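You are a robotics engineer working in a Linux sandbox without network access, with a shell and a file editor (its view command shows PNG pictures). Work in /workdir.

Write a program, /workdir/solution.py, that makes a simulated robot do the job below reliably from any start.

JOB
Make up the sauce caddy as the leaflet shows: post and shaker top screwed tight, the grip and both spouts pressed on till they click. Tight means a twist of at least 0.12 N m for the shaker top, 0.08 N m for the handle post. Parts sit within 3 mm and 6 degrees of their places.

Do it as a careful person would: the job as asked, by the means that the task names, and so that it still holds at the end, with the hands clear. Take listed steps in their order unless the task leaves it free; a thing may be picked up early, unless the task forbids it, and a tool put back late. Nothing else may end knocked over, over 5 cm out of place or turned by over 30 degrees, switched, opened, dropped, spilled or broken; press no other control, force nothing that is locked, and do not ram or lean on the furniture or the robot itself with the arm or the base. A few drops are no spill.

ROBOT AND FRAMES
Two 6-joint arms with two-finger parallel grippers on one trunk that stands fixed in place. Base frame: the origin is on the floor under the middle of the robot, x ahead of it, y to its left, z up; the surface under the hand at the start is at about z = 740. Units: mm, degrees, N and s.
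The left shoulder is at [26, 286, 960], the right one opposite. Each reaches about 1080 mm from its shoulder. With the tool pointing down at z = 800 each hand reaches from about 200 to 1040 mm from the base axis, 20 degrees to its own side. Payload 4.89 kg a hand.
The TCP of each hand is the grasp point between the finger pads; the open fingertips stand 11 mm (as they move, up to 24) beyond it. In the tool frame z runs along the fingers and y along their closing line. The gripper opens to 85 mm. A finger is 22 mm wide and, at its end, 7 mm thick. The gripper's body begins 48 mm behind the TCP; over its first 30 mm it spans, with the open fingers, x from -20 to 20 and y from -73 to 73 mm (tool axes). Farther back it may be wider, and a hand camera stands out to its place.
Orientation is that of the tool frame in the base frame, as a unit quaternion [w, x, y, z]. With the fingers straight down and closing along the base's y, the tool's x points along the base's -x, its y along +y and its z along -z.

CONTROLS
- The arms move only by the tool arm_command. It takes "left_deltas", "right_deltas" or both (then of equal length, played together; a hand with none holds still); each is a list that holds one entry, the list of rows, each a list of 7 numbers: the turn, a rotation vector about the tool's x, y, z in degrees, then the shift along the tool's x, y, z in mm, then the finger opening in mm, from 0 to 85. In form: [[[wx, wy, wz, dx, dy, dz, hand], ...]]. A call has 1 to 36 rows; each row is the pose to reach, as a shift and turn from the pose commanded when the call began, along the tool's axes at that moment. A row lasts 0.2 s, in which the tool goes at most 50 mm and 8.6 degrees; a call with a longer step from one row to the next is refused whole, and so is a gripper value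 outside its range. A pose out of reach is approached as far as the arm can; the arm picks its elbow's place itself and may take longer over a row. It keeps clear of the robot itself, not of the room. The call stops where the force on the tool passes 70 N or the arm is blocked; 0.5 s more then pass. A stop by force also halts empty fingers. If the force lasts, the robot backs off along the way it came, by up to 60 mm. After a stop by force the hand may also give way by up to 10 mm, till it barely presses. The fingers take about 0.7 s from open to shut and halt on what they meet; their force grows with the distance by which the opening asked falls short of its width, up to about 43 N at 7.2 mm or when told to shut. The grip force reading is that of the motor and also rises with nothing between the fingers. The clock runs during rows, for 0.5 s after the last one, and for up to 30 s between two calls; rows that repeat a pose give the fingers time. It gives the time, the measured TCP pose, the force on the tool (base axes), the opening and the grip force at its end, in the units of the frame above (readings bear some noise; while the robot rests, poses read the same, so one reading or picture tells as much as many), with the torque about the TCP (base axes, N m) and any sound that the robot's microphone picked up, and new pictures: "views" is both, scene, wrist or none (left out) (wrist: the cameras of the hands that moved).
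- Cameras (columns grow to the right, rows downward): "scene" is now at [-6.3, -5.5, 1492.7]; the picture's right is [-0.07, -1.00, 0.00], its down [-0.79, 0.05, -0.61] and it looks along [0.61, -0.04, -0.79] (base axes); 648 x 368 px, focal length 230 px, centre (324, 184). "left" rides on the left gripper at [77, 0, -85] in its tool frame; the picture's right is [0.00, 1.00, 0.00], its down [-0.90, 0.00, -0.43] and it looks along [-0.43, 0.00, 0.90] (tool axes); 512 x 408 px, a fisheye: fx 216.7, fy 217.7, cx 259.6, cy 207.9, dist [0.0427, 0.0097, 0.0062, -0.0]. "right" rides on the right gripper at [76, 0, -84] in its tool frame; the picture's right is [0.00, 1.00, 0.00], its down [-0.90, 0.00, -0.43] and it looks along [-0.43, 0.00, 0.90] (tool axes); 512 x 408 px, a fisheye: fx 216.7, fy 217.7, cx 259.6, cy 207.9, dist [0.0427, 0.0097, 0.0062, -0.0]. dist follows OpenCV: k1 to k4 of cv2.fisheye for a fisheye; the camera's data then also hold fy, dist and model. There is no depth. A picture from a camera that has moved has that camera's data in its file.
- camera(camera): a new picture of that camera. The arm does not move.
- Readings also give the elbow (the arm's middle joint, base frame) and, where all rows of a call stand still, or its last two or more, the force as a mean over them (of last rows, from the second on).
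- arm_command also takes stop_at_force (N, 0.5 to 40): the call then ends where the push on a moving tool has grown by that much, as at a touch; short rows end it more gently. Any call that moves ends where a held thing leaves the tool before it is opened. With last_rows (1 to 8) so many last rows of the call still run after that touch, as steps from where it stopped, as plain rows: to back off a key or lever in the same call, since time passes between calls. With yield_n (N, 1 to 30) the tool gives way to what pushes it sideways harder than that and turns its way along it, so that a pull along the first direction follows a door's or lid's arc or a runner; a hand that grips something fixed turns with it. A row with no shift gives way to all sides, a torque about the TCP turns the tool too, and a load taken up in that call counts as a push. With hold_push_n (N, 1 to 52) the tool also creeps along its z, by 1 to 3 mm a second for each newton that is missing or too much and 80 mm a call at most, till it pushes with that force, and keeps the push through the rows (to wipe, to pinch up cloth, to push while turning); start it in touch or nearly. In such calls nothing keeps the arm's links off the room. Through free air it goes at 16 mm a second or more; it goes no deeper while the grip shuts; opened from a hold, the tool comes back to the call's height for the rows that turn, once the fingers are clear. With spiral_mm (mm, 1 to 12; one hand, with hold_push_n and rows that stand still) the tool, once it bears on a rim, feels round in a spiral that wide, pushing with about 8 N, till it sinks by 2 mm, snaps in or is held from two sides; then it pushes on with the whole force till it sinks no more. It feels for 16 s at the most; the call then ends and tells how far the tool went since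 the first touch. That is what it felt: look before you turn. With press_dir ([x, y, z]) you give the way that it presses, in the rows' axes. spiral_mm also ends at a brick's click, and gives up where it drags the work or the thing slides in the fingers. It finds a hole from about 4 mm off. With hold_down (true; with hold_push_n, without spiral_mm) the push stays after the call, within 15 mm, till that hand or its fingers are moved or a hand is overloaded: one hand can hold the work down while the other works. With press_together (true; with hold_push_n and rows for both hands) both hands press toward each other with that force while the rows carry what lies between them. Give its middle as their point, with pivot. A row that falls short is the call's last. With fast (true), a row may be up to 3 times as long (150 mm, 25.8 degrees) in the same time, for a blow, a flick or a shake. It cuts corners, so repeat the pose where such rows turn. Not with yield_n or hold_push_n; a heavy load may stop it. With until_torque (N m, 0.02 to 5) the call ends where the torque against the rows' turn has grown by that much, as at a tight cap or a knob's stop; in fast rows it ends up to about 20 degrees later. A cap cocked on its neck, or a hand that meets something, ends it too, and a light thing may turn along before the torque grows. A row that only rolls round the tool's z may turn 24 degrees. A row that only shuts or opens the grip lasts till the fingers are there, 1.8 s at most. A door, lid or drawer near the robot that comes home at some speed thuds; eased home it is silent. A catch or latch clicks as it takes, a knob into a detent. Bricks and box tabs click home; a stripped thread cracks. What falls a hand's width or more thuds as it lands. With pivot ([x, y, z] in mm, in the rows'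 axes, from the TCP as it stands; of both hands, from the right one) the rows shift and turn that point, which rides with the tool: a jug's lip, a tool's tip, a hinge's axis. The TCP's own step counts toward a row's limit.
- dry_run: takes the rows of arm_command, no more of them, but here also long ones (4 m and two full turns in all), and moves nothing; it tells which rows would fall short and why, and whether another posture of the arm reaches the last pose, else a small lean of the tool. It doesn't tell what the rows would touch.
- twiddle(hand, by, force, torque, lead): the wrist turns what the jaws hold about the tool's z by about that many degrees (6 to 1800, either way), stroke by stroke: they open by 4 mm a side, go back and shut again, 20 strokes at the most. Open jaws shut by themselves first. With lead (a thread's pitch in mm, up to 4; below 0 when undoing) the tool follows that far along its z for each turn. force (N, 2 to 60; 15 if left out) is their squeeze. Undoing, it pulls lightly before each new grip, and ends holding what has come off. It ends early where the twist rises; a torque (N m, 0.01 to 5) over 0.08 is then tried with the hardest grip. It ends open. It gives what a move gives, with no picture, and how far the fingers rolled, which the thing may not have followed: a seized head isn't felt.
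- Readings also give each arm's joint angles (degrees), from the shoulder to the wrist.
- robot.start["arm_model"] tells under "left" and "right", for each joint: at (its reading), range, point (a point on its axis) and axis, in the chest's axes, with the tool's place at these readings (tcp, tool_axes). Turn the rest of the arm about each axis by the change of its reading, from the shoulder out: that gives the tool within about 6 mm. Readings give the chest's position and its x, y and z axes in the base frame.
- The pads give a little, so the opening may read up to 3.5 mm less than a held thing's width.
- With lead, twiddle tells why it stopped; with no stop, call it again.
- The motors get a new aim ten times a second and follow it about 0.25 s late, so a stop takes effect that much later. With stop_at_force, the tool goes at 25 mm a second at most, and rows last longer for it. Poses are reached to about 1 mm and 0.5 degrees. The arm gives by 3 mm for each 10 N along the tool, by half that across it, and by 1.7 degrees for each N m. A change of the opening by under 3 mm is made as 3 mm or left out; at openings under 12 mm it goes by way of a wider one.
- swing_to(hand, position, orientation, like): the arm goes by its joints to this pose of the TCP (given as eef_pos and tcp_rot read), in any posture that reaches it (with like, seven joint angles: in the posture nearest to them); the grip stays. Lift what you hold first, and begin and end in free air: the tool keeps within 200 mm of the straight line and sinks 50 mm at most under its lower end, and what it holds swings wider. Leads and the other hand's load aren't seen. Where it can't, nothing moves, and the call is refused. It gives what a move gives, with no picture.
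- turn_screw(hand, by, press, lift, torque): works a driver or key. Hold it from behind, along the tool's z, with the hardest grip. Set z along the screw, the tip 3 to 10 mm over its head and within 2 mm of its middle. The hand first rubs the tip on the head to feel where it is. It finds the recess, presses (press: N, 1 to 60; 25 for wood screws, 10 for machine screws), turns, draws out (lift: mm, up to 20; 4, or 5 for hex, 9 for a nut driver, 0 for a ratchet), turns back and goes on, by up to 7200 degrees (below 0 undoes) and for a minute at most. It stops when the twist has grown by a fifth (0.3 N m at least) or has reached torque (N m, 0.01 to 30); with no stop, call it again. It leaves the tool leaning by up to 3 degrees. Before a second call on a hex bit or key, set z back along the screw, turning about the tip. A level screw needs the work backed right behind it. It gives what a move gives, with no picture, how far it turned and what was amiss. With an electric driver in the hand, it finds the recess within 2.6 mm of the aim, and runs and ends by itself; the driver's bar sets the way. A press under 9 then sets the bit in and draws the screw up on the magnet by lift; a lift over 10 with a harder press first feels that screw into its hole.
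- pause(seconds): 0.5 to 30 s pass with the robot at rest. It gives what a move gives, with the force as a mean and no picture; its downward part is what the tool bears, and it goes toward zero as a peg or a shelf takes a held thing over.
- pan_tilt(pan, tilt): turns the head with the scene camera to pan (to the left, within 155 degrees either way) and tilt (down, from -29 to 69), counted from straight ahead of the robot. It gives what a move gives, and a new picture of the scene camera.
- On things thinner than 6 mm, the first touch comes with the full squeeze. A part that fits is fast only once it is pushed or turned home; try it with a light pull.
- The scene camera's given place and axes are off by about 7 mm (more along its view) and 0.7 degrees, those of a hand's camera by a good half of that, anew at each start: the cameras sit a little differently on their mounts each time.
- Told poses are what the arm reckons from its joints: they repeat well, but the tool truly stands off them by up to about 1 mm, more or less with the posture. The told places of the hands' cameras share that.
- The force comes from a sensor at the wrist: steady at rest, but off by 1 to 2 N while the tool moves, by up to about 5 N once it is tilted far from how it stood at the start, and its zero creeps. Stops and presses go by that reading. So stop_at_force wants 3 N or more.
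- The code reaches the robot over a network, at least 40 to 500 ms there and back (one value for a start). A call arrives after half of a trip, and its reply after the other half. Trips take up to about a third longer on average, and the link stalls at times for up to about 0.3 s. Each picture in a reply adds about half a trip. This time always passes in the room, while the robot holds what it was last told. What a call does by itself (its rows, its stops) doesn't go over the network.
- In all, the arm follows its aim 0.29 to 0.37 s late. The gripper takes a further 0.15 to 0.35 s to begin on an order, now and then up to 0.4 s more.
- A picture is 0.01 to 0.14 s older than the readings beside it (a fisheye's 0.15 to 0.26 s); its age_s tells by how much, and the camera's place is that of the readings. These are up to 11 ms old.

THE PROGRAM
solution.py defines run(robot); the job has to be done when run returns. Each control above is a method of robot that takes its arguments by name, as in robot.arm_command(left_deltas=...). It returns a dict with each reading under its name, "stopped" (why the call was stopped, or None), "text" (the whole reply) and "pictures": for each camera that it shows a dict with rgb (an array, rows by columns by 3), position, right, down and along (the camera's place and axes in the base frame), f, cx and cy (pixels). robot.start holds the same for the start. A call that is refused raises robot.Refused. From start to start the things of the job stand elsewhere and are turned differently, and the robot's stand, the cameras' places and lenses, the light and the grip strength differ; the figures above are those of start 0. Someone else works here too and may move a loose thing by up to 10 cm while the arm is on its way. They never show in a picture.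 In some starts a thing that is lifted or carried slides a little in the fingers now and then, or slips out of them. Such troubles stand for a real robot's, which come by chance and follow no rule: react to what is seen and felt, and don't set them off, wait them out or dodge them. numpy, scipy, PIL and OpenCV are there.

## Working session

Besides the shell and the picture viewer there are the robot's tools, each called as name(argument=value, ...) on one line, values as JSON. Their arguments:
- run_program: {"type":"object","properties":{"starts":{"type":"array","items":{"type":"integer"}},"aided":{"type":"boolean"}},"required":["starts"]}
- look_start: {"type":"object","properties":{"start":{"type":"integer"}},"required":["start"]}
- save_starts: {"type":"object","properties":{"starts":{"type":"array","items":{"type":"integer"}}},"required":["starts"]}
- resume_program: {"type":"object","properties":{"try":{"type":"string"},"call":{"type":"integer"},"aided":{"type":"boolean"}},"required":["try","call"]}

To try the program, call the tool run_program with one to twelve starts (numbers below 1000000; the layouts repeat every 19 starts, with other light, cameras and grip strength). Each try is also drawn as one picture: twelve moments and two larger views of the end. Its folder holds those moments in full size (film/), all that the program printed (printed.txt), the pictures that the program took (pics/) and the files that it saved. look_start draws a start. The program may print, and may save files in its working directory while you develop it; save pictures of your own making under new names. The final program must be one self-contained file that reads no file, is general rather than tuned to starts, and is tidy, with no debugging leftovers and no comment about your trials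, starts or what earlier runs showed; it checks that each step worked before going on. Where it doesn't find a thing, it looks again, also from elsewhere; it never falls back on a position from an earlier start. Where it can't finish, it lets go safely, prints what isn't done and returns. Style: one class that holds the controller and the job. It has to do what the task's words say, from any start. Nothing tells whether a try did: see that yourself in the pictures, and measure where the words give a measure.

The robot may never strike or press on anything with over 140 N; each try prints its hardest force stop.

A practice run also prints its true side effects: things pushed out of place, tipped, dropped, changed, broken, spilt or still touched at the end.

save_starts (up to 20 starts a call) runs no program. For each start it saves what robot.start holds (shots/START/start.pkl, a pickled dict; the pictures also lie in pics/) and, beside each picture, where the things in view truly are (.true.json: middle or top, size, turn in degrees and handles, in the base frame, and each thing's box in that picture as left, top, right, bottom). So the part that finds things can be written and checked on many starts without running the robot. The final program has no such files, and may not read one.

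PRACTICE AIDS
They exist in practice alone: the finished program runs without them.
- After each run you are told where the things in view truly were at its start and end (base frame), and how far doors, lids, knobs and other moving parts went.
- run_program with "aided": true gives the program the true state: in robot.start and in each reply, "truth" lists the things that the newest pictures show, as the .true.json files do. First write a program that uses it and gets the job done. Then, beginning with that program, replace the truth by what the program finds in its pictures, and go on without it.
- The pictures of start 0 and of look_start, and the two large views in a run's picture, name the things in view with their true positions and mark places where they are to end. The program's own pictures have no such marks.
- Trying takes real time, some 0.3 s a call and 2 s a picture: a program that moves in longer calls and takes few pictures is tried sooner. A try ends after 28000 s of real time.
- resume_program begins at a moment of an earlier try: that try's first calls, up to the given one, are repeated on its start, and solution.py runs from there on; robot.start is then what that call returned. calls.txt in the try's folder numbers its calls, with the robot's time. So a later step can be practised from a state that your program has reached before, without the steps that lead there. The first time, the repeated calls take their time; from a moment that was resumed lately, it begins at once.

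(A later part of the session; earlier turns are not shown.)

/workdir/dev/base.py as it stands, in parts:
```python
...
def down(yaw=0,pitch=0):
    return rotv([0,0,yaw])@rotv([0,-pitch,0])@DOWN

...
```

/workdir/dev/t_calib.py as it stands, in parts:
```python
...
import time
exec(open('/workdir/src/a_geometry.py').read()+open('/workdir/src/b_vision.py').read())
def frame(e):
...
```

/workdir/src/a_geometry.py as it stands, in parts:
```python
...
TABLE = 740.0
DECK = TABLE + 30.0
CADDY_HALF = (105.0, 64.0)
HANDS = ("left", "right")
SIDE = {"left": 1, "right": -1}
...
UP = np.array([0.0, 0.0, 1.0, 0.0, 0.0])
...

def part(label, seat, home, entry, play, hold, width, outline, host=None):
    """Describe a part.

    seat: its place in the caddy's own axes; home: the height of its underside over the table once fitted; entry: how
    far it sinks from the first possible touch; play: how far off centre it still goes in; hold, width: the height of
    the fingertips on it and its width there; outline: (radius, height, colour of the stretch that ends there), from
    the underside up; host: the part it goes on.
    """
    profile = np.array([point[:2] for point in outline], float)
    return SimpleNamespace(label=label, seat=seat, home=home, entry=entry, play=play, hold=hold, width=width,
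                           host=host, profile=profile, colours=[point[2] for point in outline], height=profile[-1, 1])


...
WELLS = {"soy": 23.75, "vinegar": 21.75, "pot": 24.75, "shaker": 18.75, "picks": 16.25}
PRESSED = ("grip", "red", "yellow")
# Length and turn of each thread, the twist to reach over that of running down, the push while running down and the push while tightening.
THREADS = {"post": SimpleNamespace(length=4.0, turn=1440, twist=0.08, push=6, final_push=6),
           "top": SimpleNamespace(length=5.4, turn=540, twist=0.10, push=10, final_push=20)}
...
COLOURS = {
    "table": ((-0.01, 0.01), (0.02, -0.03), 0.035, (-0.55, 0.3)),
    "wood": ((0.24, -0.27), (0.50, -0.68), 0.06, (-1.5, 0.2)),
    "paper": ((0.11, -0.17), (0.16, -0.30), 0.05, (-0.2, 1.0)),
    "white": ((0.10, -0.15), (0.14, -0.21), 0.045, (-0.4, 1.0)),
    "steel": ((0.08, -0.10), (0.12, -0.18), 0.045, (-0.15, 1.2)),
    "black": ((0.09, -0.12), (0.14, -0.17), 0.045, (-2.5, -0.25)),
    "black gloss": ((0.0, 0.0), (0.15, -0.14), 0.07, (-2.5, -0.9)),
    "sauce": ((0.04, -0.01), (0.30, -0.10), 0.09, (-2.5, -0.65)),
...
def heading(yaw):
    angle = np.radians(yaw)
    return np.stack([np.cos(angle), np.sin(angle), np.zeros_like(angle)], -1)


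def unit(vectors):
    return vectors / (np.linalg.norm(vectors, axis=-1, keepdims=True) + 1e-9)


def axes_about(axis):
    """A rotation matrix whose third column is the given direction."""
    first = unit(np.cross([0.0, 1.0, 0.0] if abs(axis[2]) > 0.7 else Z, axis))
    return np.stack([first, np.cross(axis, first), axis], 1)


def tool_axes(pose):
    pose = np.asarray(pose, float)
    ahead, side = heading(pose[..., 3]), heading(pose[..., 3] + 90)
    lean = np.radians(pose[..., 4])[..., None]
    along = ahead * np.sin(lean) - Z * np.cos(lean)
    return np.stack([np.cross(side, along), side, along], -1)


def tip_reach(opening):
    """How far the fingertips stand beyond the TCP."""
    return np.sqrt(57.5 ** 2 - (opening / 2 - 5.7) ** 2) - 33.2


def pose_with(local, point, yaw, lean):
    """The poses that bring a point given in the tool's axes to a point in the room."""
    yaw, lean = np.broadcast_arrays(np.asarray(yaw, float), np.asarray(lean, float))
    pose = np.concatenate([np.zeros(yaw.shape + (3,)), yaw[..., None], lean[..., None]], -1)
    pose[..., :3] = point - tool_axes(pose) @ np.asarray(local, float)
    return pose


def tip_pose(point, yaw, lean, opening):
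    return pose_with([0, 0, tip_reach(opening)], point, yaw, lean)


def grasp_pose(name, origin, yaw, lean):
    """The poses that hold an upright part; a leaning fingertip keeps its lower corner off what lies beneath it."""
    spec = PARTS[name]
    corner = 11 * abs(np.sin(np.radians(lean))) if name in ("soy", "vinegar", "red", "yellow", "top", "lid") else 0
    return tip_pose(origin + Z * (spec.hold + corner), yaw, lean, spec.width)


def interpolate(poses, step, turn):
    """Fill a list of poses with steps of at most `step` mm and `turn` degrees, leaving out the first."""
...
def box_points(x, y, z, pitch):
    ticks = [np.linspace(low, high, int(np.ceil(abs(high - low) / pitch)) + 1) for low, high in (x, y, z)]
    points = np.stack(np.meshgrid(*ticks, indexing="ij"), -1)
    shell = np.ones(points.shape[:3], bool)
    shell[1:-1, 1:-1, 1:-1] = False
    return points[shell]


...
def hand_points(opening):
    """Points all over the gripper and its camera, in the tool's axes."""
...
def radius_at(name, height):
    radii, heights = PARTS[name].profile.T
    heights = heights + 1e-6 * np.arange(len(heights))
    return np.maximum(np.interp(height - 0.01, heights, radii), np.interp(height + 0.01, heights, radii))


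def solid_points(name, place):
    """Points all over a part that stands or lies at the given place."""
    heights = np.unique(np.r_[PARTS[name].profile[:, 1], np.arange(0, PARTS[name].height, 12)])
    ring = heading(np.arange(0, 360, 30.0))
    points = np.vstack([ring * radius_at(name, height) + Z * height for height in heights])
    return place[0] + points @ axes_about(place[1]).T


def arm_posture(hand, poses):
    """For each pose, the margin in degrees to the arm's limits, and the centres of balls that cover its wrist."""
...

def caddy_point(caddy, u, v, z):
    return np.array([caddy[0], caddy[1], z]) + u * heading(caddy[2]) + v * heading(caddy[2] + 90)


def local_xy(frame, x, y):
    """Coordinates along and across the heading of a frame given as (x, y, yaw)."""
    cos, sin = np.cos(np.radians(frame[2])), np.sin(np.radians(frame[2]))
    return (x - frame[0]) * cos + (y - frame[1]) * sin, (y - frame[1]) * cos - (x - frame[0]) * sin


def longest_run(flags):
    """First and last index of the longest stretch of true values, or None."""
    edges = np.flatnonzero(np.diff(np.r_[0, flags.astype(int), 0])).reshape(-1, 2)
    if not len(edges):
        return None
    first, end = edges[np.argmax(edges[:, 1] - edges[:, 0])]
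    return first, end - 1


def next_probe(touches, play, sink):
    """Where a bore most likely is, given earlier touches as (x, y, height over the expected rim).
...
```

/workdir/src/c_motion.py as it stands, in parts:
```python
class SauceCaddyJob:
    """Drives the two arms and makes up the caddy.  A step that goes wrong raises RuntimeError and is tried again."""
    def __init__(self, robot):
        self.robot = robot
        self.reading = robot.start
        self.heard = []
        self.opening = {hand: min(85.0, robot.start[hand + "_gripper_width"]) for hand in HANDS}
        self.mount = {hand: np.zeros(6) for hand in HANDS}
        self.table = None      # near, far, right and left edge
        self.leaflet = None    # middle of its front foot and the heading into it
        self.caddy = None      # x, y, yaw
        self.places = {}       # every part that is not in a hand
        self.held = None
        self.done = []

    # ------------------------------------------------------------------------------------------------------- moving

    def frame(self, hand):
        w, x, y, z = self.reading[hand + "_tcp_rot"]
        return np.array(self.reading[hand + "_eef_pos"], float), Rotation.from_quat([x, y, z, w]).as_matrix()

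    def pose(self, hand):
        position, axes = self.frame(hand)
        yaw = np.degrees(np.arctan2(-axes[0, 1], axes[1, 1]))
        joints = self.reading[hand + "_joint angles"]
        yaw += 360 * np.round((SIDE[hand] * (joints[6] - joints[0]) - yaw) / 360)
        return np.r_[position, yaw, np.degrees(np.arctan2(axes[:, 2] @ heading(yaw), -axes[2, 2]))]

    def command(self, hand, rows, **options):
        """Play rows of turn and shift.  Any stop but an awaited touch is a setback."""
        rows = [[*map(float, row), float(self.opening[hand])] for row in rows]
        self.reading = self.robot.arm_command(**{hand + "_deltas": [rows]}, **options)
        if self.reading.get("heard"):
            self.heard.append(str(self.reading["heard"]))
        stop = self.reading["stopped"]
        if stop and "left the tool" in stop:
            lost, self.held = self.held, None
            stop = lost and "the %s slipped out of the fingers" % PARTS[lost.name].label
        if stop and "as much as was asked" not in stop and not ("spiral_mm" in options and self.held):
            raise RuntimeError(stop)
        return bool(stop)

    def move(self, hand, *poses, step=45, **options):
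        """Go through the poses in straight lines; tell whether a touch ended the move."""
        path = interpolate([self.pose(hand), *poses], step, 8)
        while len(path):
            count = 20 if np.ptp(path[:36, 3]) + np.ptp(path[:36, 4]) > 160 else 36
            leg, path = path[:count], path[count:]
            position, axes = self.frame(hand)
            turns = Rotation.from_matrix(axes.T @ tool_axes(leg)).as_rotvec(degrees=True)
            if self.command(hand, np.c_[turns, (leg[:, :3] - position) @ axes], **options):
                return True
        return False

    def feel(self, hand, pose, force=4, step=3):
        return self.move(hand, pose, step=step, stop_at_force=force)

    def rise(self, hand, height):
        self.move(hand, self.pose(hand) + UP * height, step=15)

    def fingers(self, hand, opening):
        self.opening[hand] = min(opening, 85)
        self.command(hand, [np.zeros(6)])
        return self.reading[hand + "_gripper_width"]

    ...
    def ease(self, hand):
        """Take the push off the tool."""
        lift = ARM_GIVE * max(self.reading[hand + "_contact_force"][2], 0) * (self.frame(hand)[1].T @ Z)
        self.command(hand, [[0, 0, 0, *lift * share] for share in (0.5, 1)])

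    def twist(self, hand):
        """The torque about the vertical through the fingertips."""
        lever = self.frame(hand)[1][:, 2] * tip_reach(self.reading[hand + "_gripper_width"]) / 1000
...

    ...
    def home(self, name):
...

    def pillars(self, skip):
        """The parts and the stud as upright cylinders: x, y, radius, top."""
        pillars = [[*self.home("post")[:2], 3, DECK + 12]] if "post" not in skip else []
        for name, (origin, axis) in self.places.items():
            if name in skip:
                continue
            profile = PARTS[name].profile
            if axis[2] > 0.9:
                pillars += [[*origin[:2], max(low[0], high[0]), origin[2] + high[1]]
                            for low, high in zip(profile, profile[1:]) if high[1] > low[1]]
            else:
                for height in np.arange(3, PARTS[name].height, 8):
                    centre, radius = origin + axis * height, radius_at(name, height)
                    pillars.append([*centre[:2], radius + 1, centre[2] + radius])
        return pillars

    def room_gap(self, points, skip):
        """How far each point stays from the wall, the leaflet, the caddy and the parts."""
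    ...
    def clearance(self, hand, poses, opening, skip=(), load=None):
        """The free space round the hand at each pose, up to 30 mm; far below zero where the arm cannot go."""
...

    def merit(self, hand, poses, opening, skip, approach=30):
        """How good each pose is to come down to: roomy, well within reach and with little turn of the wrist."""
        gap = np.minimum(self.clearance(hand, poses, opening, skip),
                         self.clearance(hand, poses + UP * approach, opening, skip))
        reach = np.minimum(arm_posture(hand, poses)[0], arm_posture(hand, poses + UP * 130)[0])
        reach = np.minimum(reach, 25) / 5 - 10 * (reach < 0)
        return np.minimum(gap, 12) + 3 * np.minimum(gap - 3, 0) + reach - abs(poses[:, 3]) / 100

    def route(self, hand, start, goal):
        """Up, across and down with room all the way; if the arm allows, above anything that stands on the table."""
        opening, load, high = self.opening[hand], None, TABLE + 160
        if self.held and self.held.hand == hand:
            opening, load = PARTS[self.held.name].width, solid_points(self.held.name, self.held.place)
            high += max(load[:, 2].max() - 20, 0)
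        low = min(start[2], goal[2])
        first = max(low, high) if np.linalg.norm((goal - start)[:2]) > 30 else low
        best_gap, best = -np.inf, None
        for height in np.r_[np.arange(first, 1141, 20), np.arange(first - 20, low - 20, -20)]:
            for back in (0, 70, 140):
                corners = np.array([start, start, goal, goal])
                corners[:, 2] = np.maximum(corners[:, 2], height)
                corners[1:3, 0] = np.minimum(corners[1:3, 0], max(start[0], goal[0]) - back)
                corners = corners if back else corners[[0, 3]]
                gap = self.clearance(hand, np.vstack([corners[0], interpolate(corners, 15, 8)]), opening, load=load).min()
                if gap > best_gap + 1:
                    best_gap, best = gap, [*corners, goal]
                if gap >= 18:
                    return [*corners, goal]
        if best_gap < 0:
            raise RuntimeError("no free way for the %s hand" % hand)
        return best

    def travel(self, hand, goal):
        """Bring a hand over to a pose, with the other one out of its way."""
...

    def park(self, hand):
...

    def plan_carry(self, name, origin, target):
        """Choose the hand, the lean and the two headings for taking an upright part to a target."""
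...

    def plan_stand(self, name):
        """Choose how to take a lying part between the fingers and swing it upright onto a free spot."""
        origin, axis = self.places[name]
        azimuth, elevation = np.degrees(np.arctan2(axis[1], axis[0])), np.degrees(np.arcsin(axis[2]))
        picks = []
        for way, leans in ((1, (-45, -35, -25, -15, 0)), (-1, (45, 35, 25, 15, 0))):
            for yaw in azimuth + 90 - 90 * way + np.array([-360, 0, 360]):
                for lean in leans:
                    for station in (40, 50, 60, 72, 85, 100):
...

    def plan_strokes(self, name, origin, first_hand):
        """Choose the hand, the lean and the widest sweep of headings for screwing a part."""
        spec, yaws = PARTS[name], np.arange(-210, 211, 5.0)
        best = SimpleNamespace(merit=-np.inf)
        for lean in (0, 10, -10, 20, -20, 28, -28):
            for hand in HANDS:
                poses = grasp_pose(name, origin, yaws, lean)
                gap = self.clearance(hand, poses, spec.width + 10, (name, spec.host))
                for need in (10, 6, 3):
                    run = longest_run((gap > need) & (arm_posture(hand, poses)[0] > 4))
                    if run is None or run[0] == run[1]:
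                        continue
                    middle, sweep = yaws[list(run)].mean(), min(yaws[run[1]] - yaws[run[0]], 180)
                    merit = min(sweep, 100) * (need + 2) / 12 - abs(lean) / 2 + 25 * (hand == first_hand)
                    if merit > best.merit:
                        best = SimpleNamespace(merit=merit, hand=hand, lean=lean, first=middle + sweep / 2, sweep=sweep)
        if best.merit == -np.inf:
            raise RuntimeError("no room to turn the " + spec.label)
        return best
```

```bash
cd /workdir && cp -r src dev/src_aided_backup && python3 - <<'E'
s=open('src/a_geometry.py').read()
# parts: waist
old=s[s.index("def part("):s.index("WELLS = ")]
new='''def part(label, seat, home, entry, play, hold, width, waist, outline, host=None):
    """Describe a part.

    seat: its place in the caddy's own axes; home: the height of its underside over the table once fitted; entry: how
    far it sinks from the first possible touch; play: how far off centre it still goes in; hold, width: the height of
    the fingertips on it and its width there; waist: where along it to take it when it lies, best first; outline:
    (radius, height, colour of the stretch that ends there), from the underside up; host: the part it goes on.
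    """
    profile = np.array([point[:2] for point in outline], float)
    return SimpleNamespace(label=label, seat=seat, home=home, entry=entry, play=play, hold=hold, width=width,
                           waist=waist, host=host, profile=profile, colours=[point[2] for point in outline],
                           height=profile[-1, 1])


def spout_outline(colour):
    return [(14, 0, colour), (14, 15, colour), (4.5, 19, colour), (2.3, 33, colour)]


# In the leaflet's order.
PARTS = {
    "post": part("handle post", (0, 30), 30, 12, 0.8, 110, 13, (50, 60, 40, 72, 85, 100),
                 [(16, 0, "steel"), (16, 16, "steel"), (7, 16, "steel"), (7, 136, "steel"), (4, 136, "steel"),
                  (4, 146, "steel")]),
    "grip": part("handle grip", (0, 30), 165, 11.2, 0.4, 9, 33.5, (19,),
                 [(11, 0, "black"), (11, 13, "black"), (17, 16, "black"), (17, 23, "black"), (14, 26, "black")],
                 "post"),
    "soy": part("soy bottle", (-68, 30), 10, 20, 1.5, 99.5, 18, (42, 30),
                [(21, 0, "sauce"), (23, 2, "sauce"), (23, 24, "sauce"), (23, 48, "red"), (19.5, 72, "sauce"),
                 (12.5, 98, "sauce"), (9, 98, "black"), (9, 108, "black")]),
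    "vinegar": part("vinegar bottle", (68, 30), 10, 20, 1.5, 109.5, 18, (52, 66, 38),
                    [(19, 0, "brown"), (21, 2, "brown"), (21, 22, "brown"), (21, 83, "yellow"), (17.5, 96, "brown"),
                     (12, 108, "brown"), (9, 108, "brown"), (9, 118, "brown")]),
    "red": part("red spout", (-68, 30), 108, 9.5, 0.6, 3, 28, (9,), spout_outline("red"), "soy"),
    "yellow": part("yellow spout", (68, 30), 118, 9.5, 0.6, 3, 28, (9,), spout_outline("yellow"), "vinegar"),
    "pot": part("chilli pot", (-68, -30), 10, 20, 1.5, 32, 48, (28,),
                [(22, 0, "white"), (24, 2, "white"), (24, 52, "white"), (20, 52, "white")]),
    "shaker": part("pepper shaker", (0, -30), 10, 20, 1.5, 42, 36, (38,),
                   [(16.5, 0, "pepper"), (18, 2, "pepper"), (18, 27, "pepper"), (18, 45, "black"), (18, 61, "pepper"),
                    (16, 63, "pepper"), (13.2, 63, "pepper"), (13.2, 73, "pepper")]),
    "picks": part("toothpick holder", (68, -30), 10, 20, 1.5, 42, 31, (38,),
                  [(14, 0, "green"), (15.5, 2, "green"), (15.5, 64, "green"), (12, 72, "green")]),
    "top": part("shaker top", (0, -30), 73.6, 9, 0.8, 2, 35, (7,),
                [(17.5, 0, "steel"), (17.5, 12, "steel"), (12, 16.5, "steel"), (3, 18, "steel")], "shaker"),
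    "lid": part("chilli pot lid", (-68, -30), 55, 7, 1.5, 16, 15.5, (8,),
                [(18, 0, "white"), (18, 7, "white"), (24, 7, "white"), (24, 9, "white"), (6.5, 15, "white"),
                 (7.8, 25, "blue"), (6, 28, "blue")], "pot"),
}
LARGEST_FIRST = ("soy", "vinegar", "pot", "shaker", "picks", "lid", "red", "yellow", "post", "top", "grip")
'''
s=s.replace(old,new)
s=s.replace('''# Length and turn of each thread, the twist to reach over that of running down, the push while running down and the push while tightening.
''','''# Length and turn of each thread, the twist to reach over that of running down, and the push while running down and
# while tightening.
''')
s=s.replace('''def caddy_point(''','''def tilt_of(place):
    return np.degrees(np.arccos(np.clip(place[1][2], -1, 1)))


def middle_of(name, place):
    return place[0] + place[1] * PARTS[name].height / 2


def caddy_point(''')
s=s.replace('''def longest_run(''','''def ground_at(caddy, x, y):
    u, v = local_xy(caddy, x, y)
    return np.where((abs(u) < CADDY_HALF[0]) & (abs(v) < CADDY_HALF[1]), DECK, TABLE)


def longest_run(''')
open('src/a_geometry.py','w').write(s)
E
cat > src/b_vision.py <<'E'


# ------------------------------------------------------------------------------------------------------------ vision

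def mounted(view, mount):
    """The view with its camera shifted and turned (mm and degrees, in its own axes) from where it is said to be."""
    position, axes = view.told
    return SimpleNamespace(**{**vars(view), "position": position + axes @ mount[:3],
                              "axes": axes @ Rotation.from_rotvec(mount[3:], degrees=True).as_matrix()})


def project(view, points):
    """Columns and rows at which the fisheye shows the points."""
    local = (points - view.position.astype(points.dtype)) @ view.axes.astype(points.dtype)
    radius = np.hypot(local[..., 0], local[..., 1]) + 1e-6
    angle = np.arctan2(radius, local[..., 2])
    k1, k2, k3, k4 = view.dist
    square = angle * angle
    scale = angle * (1 + square * (k1 + square * (k2 + square * (k3 + square * k4)))) / radius
    return local[..., :2] * scale[..., None] * view.focal + view.centre


def pixel_index(view, points):
    """Rows and columns for looking the points up; those outside the picture land on its border."""
    pixels = (project(view, points) + 0.5).astype(int)
    return np.clip(pixels[..., 1], 0, view.clear.shape[0] - 1), np.clip(pixels[..., 0], 0, view.clear.shape[1] - 1)


def silhouette(view, solids, grow=0):
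    """The pixels covered by convex solids, each given as a cloud of points."""
    mask = np.zeros(view.clear.shape, np.uint8)
    for points in solids:
        pixels = project(view, points)[(points - view.position) @ view.axes[:, 2] > 0]
        if len(pixels):
            cv2.fillConvexPoly(mask, cv2.convexHull(np.round(pixels).astype(np.int32)), 1)
    return cv2.dilate(mask, np.ones((2 * grow + 1, 2 * grow + 1), np.uint8)) > 0


def covered(view, places, grow):
    """The pixels covered by parts at the given places."""
    ring, solids = heading(np.arange(0, 360, 22.5)), []
    for name, (origin, axis) in places.items():
        circles = [origin + (ring * radius + Z * height) @ axes_about(axis).T for radius, height in PARTS[name].profile]
        solids += [np.vstack(pair) for pair in zip(circles, circles[1:])]
    return silhouette(view, solids, grow)


def make_view(picture, mount, gripper):
    """Wrap a hand camera's picture; `clear` marks the pixels that show the room rather than the gripper's points."""
    log = np.log(cv2.GaussianBlur(np.asarray(picture["rgb"], np.float32), (0, 0), 0.7) + 10)
    red, green, blue = np.moveaxis(log, -1, 0)
    axes = np.array([picture[key] for key in ("right", "down", "along")], float).T
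    view = mounted(SimpleNamespace(
        told=(np.array(picture["position"], float), axes), focal=np.float32([picture["f"], picture["fy"]]),
        centre=np.float32([picture["cx"], picture["cy"]]), dist=[float(k) for k in picture["dist"]], red=red,
        blue=blue, tones=np.stack([red - green, blue - green, (red + green + blue) / 3]), likeness={}), mount)
    clear = np.zeros(red.shape, np.uint8)
    cv2.circle(clear, tuple(int(c) for c in view.centre), int(1.12 * picture["f"]), 1, -1)
    gripper = gripper[(gripper - view.position) @ view.axes[:, 2] > 15]
    sizes = 8 * picture["f"] / np.linalg.norm(gripper - view.position, axis=1)
    for (column, row), size in zip(project(view, gripper), sizes):
        cv2.circle(clear, (int(column), int(row)), int(size), 0, -1)
    clear[[0, -1]] = clear[:, [0, -1]] = 0
    view.clear = clear > 0
    return view


def balance(view, tint=None):
    """Measure a view's tones against the table's, the bluest large area unless its tint is given; return that tint."""
    tones = view.tones[:, view.clear]
    if tint is None:
        blueness = tones[1] - tones[0]
        tint = np.median(tones[:2, blueness > np.percentile(blueness, 92)], 1)
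    for reach in (0.08, 0.06, 0.05):
        table = tones[:, np.hypot(*(tones[:2] - tint[:, None])) < reach]
        if table.shape[1] > 1500:
            tint = np.median(table[:2], 1)
    lightness = np.percentile((table if table.shape[1] > 300 else tones)[2], 55)
    view.tones = view.tones - np.float32([*tint, lightness])[:, None, None]
    return tint


def likeness(view, colour):
    """For each pixel, from 0 to 1, how well it fits a colour."""
    if colour not in view.likeness:
        (a0, b0), (a1, b1), spread, (darkest, lightest) = COLOURS[colour]
        a, b, light = view.tones[0] - a0, view.tones[1] - b0, view.tones[2]
        share = np.clip((a * (a1 - a0) + b * (b1 - b0)) / ((a1 - a0) ** 2 + (b1 - b0) ** 2), 0, 1)
        off = ((a - share * (a1 - a0)) ** 2 + (b - share * (b1 - b0)) ** 2) / spread ** 2
        off += ((light - np.clip(light, darkest, lightest)) / 0.22) ** 2
        fit = (np.exp(-0.5 * off) * view.clear).astype(np.float16)
        view.likeness[colour] = np.maximum(fit, likeness(view, "black gloss")) if colour == "black" else fit
    return view.likeness[colour]


def seen_as(views, points, colour):
    """The mean likeness to a colour at each point, over the views that have it in sight."""
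    total, count = 0.0, 1e-3
    for view in views:
        index = pixel_index(view, points)
        total, count = total + likeness(view, colour)[index].astype(np.float32), count + view.clear[index]
    return total / count


def grid(xs, ys, z):
    return np.stack(np.broadcast_arrays(xs[:, None], ys[None, :], z), -1).reshape(-1, 3)


def placed(frames, points):
    """Points given in the axes of a frame (x, y, yaw), for any number of frames."""
    frames = np.asarray(frames, points.dtype)[..., None, :3]
    cos, sin = np.cos(np.radians(frames[..., 2])), np.sin(np.radians(frames[..., 2]))
    u, v, z = points.T
    x, y = frames[..., 0] + u * cos - v * sin, frames[..., 1] + u * sin + v * cos
    return np.stack(np.broadcast_arrays(x, y, z), -1)


def climb(score, values, steps, halvings):
    """Pattern search for the values with the best score, halving the steps whenever it comes to rest."""
    offsets = np.stack(np.meshgrid(*[[0, -1, 1] if step else [0] for step in steps]), -1).reshape(-1, len(steps))
    for _ in range(40):
        scores = score(values + offsets * steps)
        values = values + offsets[scores.argmax()] * steps
        if scores.argmax() == 0:
            steps, halvings = steps / 2, halvings - 1
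            if halvings < 0:
                break
    return values, scores.max()


def find_table(views):
    """The near, far, right and left edge of the blue table top."""
    xs, ys = np.arange(150, 1150, 4.0), np.arange(-700, 700, 4.0)
    blue = np.max([seen_as([view], grid(xs, ys, TABLE), "table") for view in views], 0).reshape(len(xs), -1) > 0.6
    blue = cv2.morphologyEx(blue.astype(np.uint8), cv2.MORPH_OPEN, np.ones((5, 5), np.uint8))
    _, labels, stats, _ = cv2.connectedComponentsWithStats(blue)
    rows, columns = np.nonzero(blue & (stats[labels, cv2.CC_STAT_AREA] > 700))
    if len(rows) < 3000:
        raise RuntimeError("the table is not in sight")
    return np.r_[np.percentile(xs[rows], [0.3, 99.8]), np.percentile(ys[columns], [0.3, 99.7])]


def on_leaflet(across, up):
    """Points on the leaflet's face in its own axes; below zero, `up` runs out over the table."""
    return np.stack(np.broadcast_arrays(np.minimum(0.259 * up, up), across, TABLE + 0.966 * np.maximum(up, 0)), -1)


def find_leaflet(views, table):
    """Look for the white sheet's lower margin, with no white before it and beside it."""
    along, ends, rises = np.linspace(-200, 200, 21), np.repeat([-1, 1], 4), np.tile([6, 14, 22, 30], 2)
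    bands = [(on_leaflet(along, 5), 2), (on_leaflet(204 * ends, rises), 2), (on_leaflet(along, -5), -1),
             (on_leaflet(along, -12), -1), (on_leaflet(218 * ends, rises), -2)]

    def score(leaflets):
        return sum(weight * seen_as(views, placed(leaflets, band), "paper").sum(1) for band, weight in bands) / 58

    xs, ys = np.arange(table[0] + 150, table[1] + 1, 6), np.arange(table[2] + 150, table[3] - 149, 12)
    guesses = np.vstack([grid(xs, ys, yaw) for yaw in range(-9, 10, 3)])
    leaflet, share = climb(score, guesses[score(guesses).argmax()], np.array([3, 8, 1.0]), 3)
    if share < 0.45:
        raise RuntimeError("the leaflet is not in sight")
    return leaflet


def find_caddy(views, table):
    """Look for a wooden rectangle of the caddy's size on the table; which way round it stands is left open."""
    inside = grid(np.linspace(-98, 98, 8), np.linspace(-57, 57, 5), DECK)
    around = box_points((-117, 117), (-76, 76), (DECK, DECK), 24)
    around = around[(abs(around[:, 0]) > 116) | (abs(around[:, 1]) > 75)]

    def score(caddies):
        return (seen_as(views, placed(caddies, inside), "wood").mean(1)
                - seen_as(views, placed(caddies, around), "wood").mean(1))

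    cells = grid(np.arange(table[0] + 40, table[1] - 40, 12), np.arange(table[2] + 40, table[3] - 40, 12), DECK)
    cells = cells[np.argsort(-seen_as(views, cells, "wood"))[:400]]
    guesses = np.vstack([cells * [1, 1, 0] + Z * yaw for yaw in range(0, 180, 10)])
    caddy, share = climb(score, guesses[score(guesses).argmax()], np.array([6, 6, 4.0]), 2)
    if share < 0.3:
        raise RuntimeError("the caddy is not in sight")
    return caddy


def caddy_edges(caddy, eye):
    """Points and outward directions along the wells' rims and round the caddy as seen from an eye; which are rims."""
    ring, along = heading(np.arange(0, 360, 7.5)), np.linspace(-0.92, 0.92, 40)[:, None]
    points = [np.r_[PARTS[name].seat, DECK] + radius * ring for name, radius in WELLS.items()]
    normals = [ring] * len(WELLS)
    eye = np.r_[local_xy(caddy, *eye[:2]), 0]
    for side in range(4):
        out, half, length = heading(90.0 * side), CADDY_HALF[side % 2], CADDY_HALF[1 - side % 2]
        height = TABLE if out @ eye > half else DECK
        points.append(out * half + along * length * heading(90.0 * side + 90) + Z * height)
        normals.append(np.tile(out, (len(along), 1)))
    points = np.vstack(points)
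    return points, np.vstack(normals), np.arange(len(points)) < len(WELLS) * len(ring)


def find_edges(view, caddy, reach, rims):
    """Look across the caddy's expected edges, up to `reach` pixels each way, for where they really are.

    Returns the edge points in the caddy's axes, the pixels and directions found for them, and how many were in sight.
    """
    points, normals, is_rim = caddy_edges(caddy, view.position)
    pixels, ahead, aside = (project(view, placed(caddy, points + 0.1 * step))
                            for step in (0, normals, np.cross(Z, normals)))
    across = unit((aside - pixels)[:, ::-1] * [1, -1])
    across *= np.sign(np.sum(across * (ahead - pixels), 1))[:, None]
    offsets = np.arange(-reach - 2, reach + 2.01, 0.25)
    where = np.moveaxis(pixels[:, None] + offsets[:, None] * across[:, None], -1, 0)[::-1]
    red, blue = (map_coordinates(channel, where, order=1) for channel in (view.red, view.blue))
    slope = 4 * gaussian_filter1d(np.where(is_rim[:, None], red, blue - red), 2.5, axis=1, order=1)[:, 8:-8]
    best = slope.argmax(1)
    in_sight = map_coordinates(view.free, where, order=0).all(1) & (rims | ~is_rim)
    found = in_sight & (slope.max(1) > np.where(is_rim, 0.03, 0.08)) & (best > 0) & (best < slope.shape[1] - 1)
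    return points[found], (pixels + offsets[8 + best, None] * across)[found], across[found], in_sight.sum()


def fit_caddy(views, caddy, places, calibrate=False):
    """Move the caddy, and if asked the camera's mount, till its edges lie where the pictures show them.

    Also tells the number of edge points that the parts leave in sight, and the share of them that fit.
    """
    def cameras(values):
        return [mounted(view, values[3:]) for view in views] if calibrate else views

    def misses(values):
        return np.concatenate([np.sum((project(view, placed(values, points)) - pixels) * across, 1)
                               for view, (points, pixels, across, _) in zip(cameras(values), edges)])

    def costs(values):
        return np.r_[misses(values), (values - start) / [30, 30, 30, 8, 8, 8, 0.8, 0.8, 0.8][:len(start)]]

    for view in views:
        view.free = view.clear & ~covered(view, places, 4)
    values = start = np.r_[caddy, np.zeros(6 * calibrate)]
    for reach, rims in ((16, False), (8, False), (4, True), (2, True), (2, True)):
        edges = [find_edges(view, values[:3], reach, rims) for view in cameras(values)]
        values = least_squares(costs, values, loss="soft_l1", f_scale=reach / 8, max_nfev=25).x
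    in_sight = sum(edge[3] for edge in edges)
    return SimpleNamespace(caddy=values[:3], mount=values[3:], in_sight=in_sight,
                           share=np.sum(abs(misses(values)) < 0.8) / (in_sight + 1))


def set_backdrop(view, table, leaflet, caddy):
    """Note for each pixel how well it fits what would show there without the parts.

    `open` marks the pixels beside the leaflet, and `plain` those of them that show the table or the caddy.
    """
    near, far, right, left = table + [3, -3, 3, -3]
    corners = [[x, y, TABLE, 0, 0] for x, y in ((near, right), (near, left), (far, left), (far, right), (near, right))]
    outline = np.round(project(view, interpolate(corners, 20, 1)[:, :3])).astype(np.int32)
    on_table = cv2.fillPoly(np.zeros(view.clear.shape, np.uint8), [outline], 1) > 0
    box = box_points((-CADDY_HALF[0], CADDY_HALF[0]), (-CADDY_HALF[1], CADDY_HALF[1]), (TABLE, DECK), 30)
    on_caddy = silhouette(view, [placed(caddy, box)], 2)
    strip = on_leaflet(np.linspace(0, 71, 5)[:, None], np.array([-2.0, 150, 300])).reshape(-1, 3)
    strip = np.vstack([strip, strip * [0, 1, 0] + [146, 0, TABLE]])
    view.open = view.clear & ~silhouette(view, [placed(leaflet, strip + [0, y, 0]) for y in range(-213, 213, 71)])
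    view.plain = view.open & (on_table | on_caddy)
    grey = np.max([likeness(view, colour) for colour in ("paper", "white", "black", "pepper")], 0)
    view.backdrop = np.where(on_caddy, np.maximum(likeness(view, "wood"), likeness(view, "table")),
                             np.where(on_table, likeness(view, "table"), grey))


@lru_cache(maxsize=None)
def surface(name, pitch):
    """Evenly spread points on a part in its own axes, with their normals, areas and colours."""
    spec = PARTS[name]
    corners = np.vstack([[0, 0], spec.profile, [0, spec.height]])
    colours = [*spec.colours, "chilli" if name == "pot" else spec.colours[-1]]
    rings = []
    for low, high, colour in zip(corners, corners[1:], colours):
        length = np.linalg.norm(high - low)
        steps = max(1, round(length / pitch))
        for radius, height in low + (high - low) * (np.arange(steps)[:, None] + 0.5) / steps:
            count = max(3, round(2 * np.pi * radius / pitch))
            ring = heading(np.arange(count) * 360 / count + 137.5 * len(rings))
            rings.append((ring * radius + Z * height, (ring * (high - low)[1] - Z * (high - low)[0]) / length,
                          np.full(count, 2 * np.pi * radius * length / steps / count), np.full(count, colour)))
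    return [np.concatenate(column) for column in zip(*rings)]


@lru_cache(maxsize=None)
def attitudes(name):
    """The ways a part can rest, upright first: how far its axis is tilted, and how high its origin lies."""
    spec = PARTS[name]
    heights = np.arange(0.5, spec.height)
    centre = np.array([0, np.average(heights, weights=radius_at(name, heights) ** 2)])
    corners = np.vstack([spec.profile, spec.profile * [-1, 1]])
    hull = ConvexHull(corners)
    found = [(90.0, 7.0)] if name == "post" else []  # with its foot over the table's edge
    for (out, up, offset), ends in zip(hull.equations, corners[hull.simplices]):
        before, after = sorted((ends - centre) @ [up, -out])
        if out > -1e-6 and before < 1 and after > -1 and after - before > 5:
            found.append((np.degrees(np.arccos(np.clip(-up, -1, 1))), -offset))
    return [(tilt, height) for tilt, height in sorted(found) if tilt < 179 or spec.height < 100]


def match(views, name, rest, frames, pitch):
    """Compare the views with a part at each frame (x and y of its middle, azimuth).

    `rest` is its tilt, the height of its origin over the ground, and the height of the ground.  Returns the pixels
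    that have its colours, those that show the backdrop instead, and how many there are to judge by.
    """
    tilt, height, ground = rest
    points, normals, areas, colours = surface(name, pitch)
    turn = Rotation.from_euler("y", tilt, degrees=True).as_matrix()
    middle = Z * (ground + height + turn[2, 2] * PARTS[name].height / 2)
    points, normals = (points - Z * PARTS[name].height / 2) @ turn.T, normals @ turn.T
    if TABLE < ground < DECK:
        areas = areas * (points[:, 2] + middle[2] > DECK)
    kinds, kind = np.unique(colours, return_inverse=True)
    room_points = placed(frames, (points + middle).astype(np.float32))
    sums = 0
    for view in views:
        eye = np.stack(np.broadcast_arrays(*local_xy(frames.T, *view.position[:2]), view.position[2]), -1) - middle
        distance = np.linalg.norm(eye, axis=1, keepdims=True)
        facing = (eye @ normals.T - np.sum(points * normals, 1)) / distance
        index = pixel_index(view, room_points)
        weight = np.maximum(facing, 0) * areas * (view.focal[0] / distance) ** 2 * view.free[index]
        if "steel" in kinds:  # bright only where it does not mirror the table
            weight *= 2 * facing * normals[:, 2] - eye[:, 2:] / distance > -0.2
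        fit = np.choose(kind, [likeness(view, colour)[index] for colour in kinds])
        sums += np.sum(weight * [fit, view.backdrop[index], 0.4 + 0.6 * view.plain[index], np.ones(fit.shape)], 2)
    return SimpleNamespace(votes=sums[0] - sums[1], share=(sums[0] - sums[1]) / (sums[2] + 60),
                           colour=(sums[0] + 25) / (sums[3] + 50))


def find_spots(views, table, caddy, others):
    """The cells of the table and of the caddy's deck on which most views show something not yet accounted for."""
    cells = grid(np.arange(table[0] - 6, table[1], 6), np.arange(table[2] - 6, table[3] + 7, 6), TABLE)
    cells[:, 2] = ground_at(caddy, cells[:, 0], cells[:, 1])
    odd, seen = 0.0, 0.0
    for view in views:
        index = pixel_index(view, cells + Z * 10)
        counts = (view.plain & ~covered(view, others, 2))[index]
        odd, seen = odd + counts * (view.backdrop[index] < 0.5), seen + counts
    return cells[odd > 0.55 * seen + 0.3]


def find_part(views, name, spots, resting, others):
    """Search round the spots (x, y, height of the ground) for a part in any of the given attitudes."""
    for view in views:
        view.free = view.open & ~covered(view, others, 1)
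    guesses, fits = [], []
    for tilt, height in resting:
        azimuths = np.arange(0, 360, 10 if PARTS[name].height > 100 else 30) if 1 < tilt < 179 else [0]
        for ground in np.unique(spots[:, 2]):
            frames = np.vstack([spots[spots[:, 2] == ground] * [1, 1, 0] + Z * azimuth for azimuth in azimuths])
            shares = np.concatenate([match(views, name, (tilt, height, ground), batch, 9).share
                                     for batch in np.array_split(frames, len(frames) // 1000 + 1)])
            for _ in range(3):
                frame = frames[shares.argmax()]
                guesses.append((shares.max(), (tilt, height, ground), frame))
                turned = abs((frames[:, 2] - frame[2] + 180) % 360 - 180) > 45
                shares[(np.linalg.norm((frames - frame)[:, :2], axis=1) < 25) & ~turned] = -np.inf
    for _, rest, frame in sorted(guesses, key=lambda guess: -guess[0])[:1 + 2 * len(resting)]:
        frame, votes = climb(lambda frames: match(views, name, rest, frames, 3).votes, frame,
                             np.array([3, 3, 4.0 * (1 < rest[0] < 179)]), 2)
        axis = heading(frame[2]) * np.sin(np.radians(rest[0])) + Z * np.cos(np.radians(rest[0]))
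        origin = np.r_[frame[:2] - axis[:2] * PARTS[name].height / 2, rest[1] + rest[2]]
        fits.append(SimpleNamespace(place=(origin, axis), votes=votes, shares=[
            match(some, name, rest, frame[None], 3).share[0] for some in (views, views[-1:])]))
    best = max(fit.shares[0] for fit in fits)
    return max(fits, key=lambda fit: (fit.shares[0] > best - 0.15, fit.votes))


def find_again(views, name, place, others):
    """Search for a part close to where it was, resting as it did."""
    tilt, height = min(attitudes(name), key=lambda attitude: abs(attitude[0] - tilt_of(place)))
    x, y, _ = middle_of(name, place)
    spots = grid(x + np.arange(-12, 13, 6), y + np.arange(-12, 13, 6), np.round(place[0][2] - height, 1))
    return find_part(views, name, spots, [(tilt, height)], others)


def shows(views, name, origin, others):
    """How well the views have a part's colours where it would stand upright; 0.5 if they cannot tell."""
    for view in views:
        reach = np.linalg.norm((origin - view.position)[:2]) - 20
        view.free = view.clear & ~covered(view, {
            other: place for other, place in others.items()
            if PARTS[other].host == name or np.linalg.norm((place[0] - view.position)[:2]) < reach}, 2)
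    return match(views, name, (0, 0, origin[2]), origin[None] * [1, 1, 0], 3).colour[0]
E
cat > src/d_seeing.py <<'E'

    # ------------------------------------------------------------------------------------------------------- seeing

    def look(self, hand):
        picture = self.robot.camera(camera=hand)["pictures"][hand]
        position, axes = self.frame(hand)
        points = hand_points(round(self.reading[hand + "_gripper_width"]))
        view = make_view(picture, self.mount[hand], position + points[(points[:, 0] < 25) & (points[:, 2] > -95)] @ axes.T)
        view.hand = hand
        self.tint.setdefault(hand, balance(view, self.tint.get(hand)))
        if self.caddy is not None:
            set_backdrop(view, self.table, self.leaflet, self.caddy)
        return view

    def look_at(self, hand, point, yaw, distance):
        """Take a picture of a point from above, as near to the given heading and distance as there is room for."""
        options = np.array([(turn, farther, back, lean) for turn in (0, -25, 25, -50, 50) for farther in (0, 30, 60)
                            for back in (0, 40, 80, 130, 180) for lean in (0, -12, 12)])
        poses = np.array([pose_with(np.array([77, 0, -85]) + (distance + farther) * np.array([-0.23, 0, 0.97]),
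                                    point - [back, 0, 0], np.clip(yaw + turn, -150, 150), lean)
                          for turn, farther, back, lean in options])
        gap = np.minimum(self.clearance(hand, poses, self.opening[hand]), 3 * arm_posture(hand, poses)[0])
        self.travel(hand, poses[np.argmax(20 * np.minimum(gap, 22) - abs(options) @ [1, 1, 1, 3] - 30 * self.shunned(hand, poses))])
        return self.look(hand)

    def find_room(self):
        """From high above, find the table, the leaflet and roughly the caddy."""
        views, shift = [], (0, 60, -60)[self.setbacks % 3]
        for hand in HANDS:
            self.fingers(hand, 85)
            self.move(hand, np.r_[self.pose(hand)[:2], 1060, 0, 0], [500 + shift, 170 * SIDE[hand], 1060, 0, 0])
            views.append(self.look(hand))
        near, far, right, left = find_table(views)
        for hand, y in zip(HANDS, (max(left - 150, 170), min(right + 150, -170))):
            self.move(hand, [max(min(near + 230, far - 150), 480), y, 1060, 0, 0])
            views.append(self.look(hand))
        self.table = find_table(views)
        self.leaflet = find_leaflet(views, self.table)
        self.caddy = find_caddy(views, self.table)

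    def sweep(self):
        """Pictures of the caddy from several sides and of the table's corners, by both hands."""
        views, turn = [], (0, 20, -20)[self.setbacks % 3]
        near, far, right, left = self.table
        for hand, y in zip(HANDS, (left - 120, right + 120)):
            self.park(hand)
            self.fingers(hand, 85)
            for yaw in (0, 70, -70):
                views.append(self.look_at(hand, caddy_point(self.caddy, 0, 0, DECK), yaw + turn, 260))
            for x in (far - 130, near + 160):
                views.append(self.look_at(hand, np.array([x, y, TABLE]), turn, 320))
        return views

    def calibrate(self, views):
        """Fit each camera's mount to the empty caddy, and tell by its wells which way round the caddy stands."""
        rough = find_caddy(views, self.table)
        fits = max(([fit_caddy([view for view in views if view.hand == hand], rough + Z * yaw, {}, True)
                     for hand in HANDS] for yaw in (0, 180)), key=lambda fits: fits[0].share + fits[1].share)
        if min(fit.share for fit in fits) < 0.55:
            raise RuntimeError("the caddy's edges are not clear")
        self.mount = {hand: fit.mount for hand, fit in zip(HANDS, fits)}
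        self.caddy, self.calibrated = (fits[0].caddy + fits[1].caddy) / 2, True
        views[:] = [mounted(view, self.mount[view.hand]) for view in views]
        self.table = find_table(views)
        self.leaflet = find_leaflet(views, self.table)

    def set_caddy(self, caddy):
        """Take on a new pose of the caddy, with all that sits in it."""
        for name in self.seated:
            self.places[name] = (placed(caddy, np.r_[local_xy(self.caddy, *self.places[name][0][:2]),
                                                     self.places[name][0][2]][None])[0], Z)
        self.caddy = caddy

    def track_caddy(self, view):
        """Keep up with small shifts of the caddy; a view that shows little of it only serves to notice large ones."""
        in_hand = {self.held.name: self.held_place()} if self.held else {}
        fit = fit_caddy([view], self.caddy, {**self.places, **in_hand})
        shift = abs(fit.caddy - self.caddy).max()
        if fit.in_sight > 50 and (fit.share < 0.3 or shift > 10):
            raise RuntimeError("the caddy is not where it was")
        if fit.in_sight > 150 and fit.share > 0.7:
            self.set_caddy(fit.caddy)

    def others(self, name):
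        return {other: place for other, place in self.places.items() if other != name}

    def survey(self):
        """Look over the whole table and note where everything is."""
        if not self.calibrated:
            self.caddy = None
            self.find_room()
        views = self.sweep()
        if not self.calibrated:
            self.calibrate(views)
        else:
            fit = fit_caddy(views, self.caddy, self.places)
            if fit.share < 0.5:
                rough = find_caddy(views, self.table)
                rough[2] = self.caddy[2] + (rough[2] - self.caddy[2] + 90) % 180 - 90
                self.set_caddy(rough)
                fit = fit_caddy(views, self.caddy, self.places)
            self.set_caddy(fit.caddy)
        for view in views:
            set_backdrop(view, self.table, self.leaflet, self.caddy)
        for name, place in list(self.places.items()):
            if name in self.seated:
                if shows(views, name, place[0], self.others(name)) < 0.3:
                    del self.places[name], self.seated[name]
                continue
            found = find_again(views, name, self.places.pop(name), self.places)
            if found.shares[0] > 0.55:
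                self.places[name] = found.place
        missing = [PARTS[name].label for name in LARGEST_FIRST if name not in self.places and not self.search(views, name)]
        if missing:
            raise RuntimeError("not in sight: " + ", ".join(missing))

    def search(self, views, name):
        """Look for a part all over the table and the caddy.  One not yet handled most likely rests as it was laid out."""
        spots = find_spots(views, self.table, self.caddy, self.places)
        seats = [self.home(well) for well in WELLS if well not in self.seated]
        if PARTS[name].host in self.seated:
            seats.append(self.home(name) + Z * 2)
        resting = attitudes(name)
        tries = [(np.vstack([spots, *seats]), resting)]
        if name not in self.handled and len(spots):
            tries.insert(0, (spots, resting[1:] if name == "post" else resting[:1]))
        for spots, resting in tries:
            found = find_part(views, name, spots, resting, self.places)
            if found.shares[0] > 0.42:
                self.places[name] = found.place
                return True
        return False

    def confirm(self, name, views):
        """Check in the last of some close views that a part is still there, and correct its place by all of them."""
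        found = find_again(views, name, self.places[name], self.others(name))
        shift = np.linalg.norm(middle_of(name, found.place) - middle_of(name, self.places[name]))
        if found.shares[1] < 0.3 or shift > 12:
            raise RuntimeError("the %s is not where it was" % PARTS[name].label)
        self.places[name] = found.place
        return found.place[0]

    def verify(self, name):
        """Look at a fitted part."""
        hand = self.hand
        view = self.look_at(hand, middle_of(name, self.places[name]), self.pose(hand)[3], 230)
        self.track_caddy(view)
        if shows([view], name, self.places[name][0], self.others(name)) < 0.35:
            raise RuntimeError("the %s is not seen in its place" % PARTS[name].label)
E
python3 - <<'E'
s=open('/workdir/src/c_motion.py').read()
old=s[s.index("        self.mount = {hand"):s.index("    # ------------------------------------------------------------------------------------------------------- moving")]
s=s.replace(old,'''        self.mount = {hand: np.zeros(6) for hand in HANDS}
        self.tint = {}         # the table's colour in each camera
        self.calibrated = False
        self.table = None      # near, far, right and left edge
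        self.leaflet = None    # middle of its front foot and the heading into it
        self.caddy = None      # x, y, yaw
        self.places = {}       # every part that is known and not in a hand
        self.handled = set()   # parts that have been in a hand
        self.seated = {}       # parts in their places, with how far they have been fastened
        self.held = None
        self.hand = HANDS[0]   # the hand that moved last
        self.mishaps = []      # hand and pose of each move that fell short or met something
        self.setbacks = 0

''')
old=s[s.index("    def command(self"):s.index("    def feel(self")]
s=s.replace(old,'''    def command(self, hand, rows, **options):
        """Play rows of turn and shift.  Any stop but an awaited touch is a setback."""
        rows = [[*map(float, row), float(self.opening[hand])] for row in rows]
        self.reading, self.hand = self.robot.arm_command(**{hand + "_deltas": [rows]}, **options), hand
        if self.reading.get("heard"):
            self.heard.append(str(self.reading["heard"]))
        stop = self.reading["stopped"] or ""
        if self.held:
            label, width = PARTS[self.held.name].label, self.reading[self.held.hand + "_gripper_width"]
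            if "left the tool" in stop or width < 2:
                self.held = None
                raise RuntimeError("the %s slipped out of the fingers" % label)
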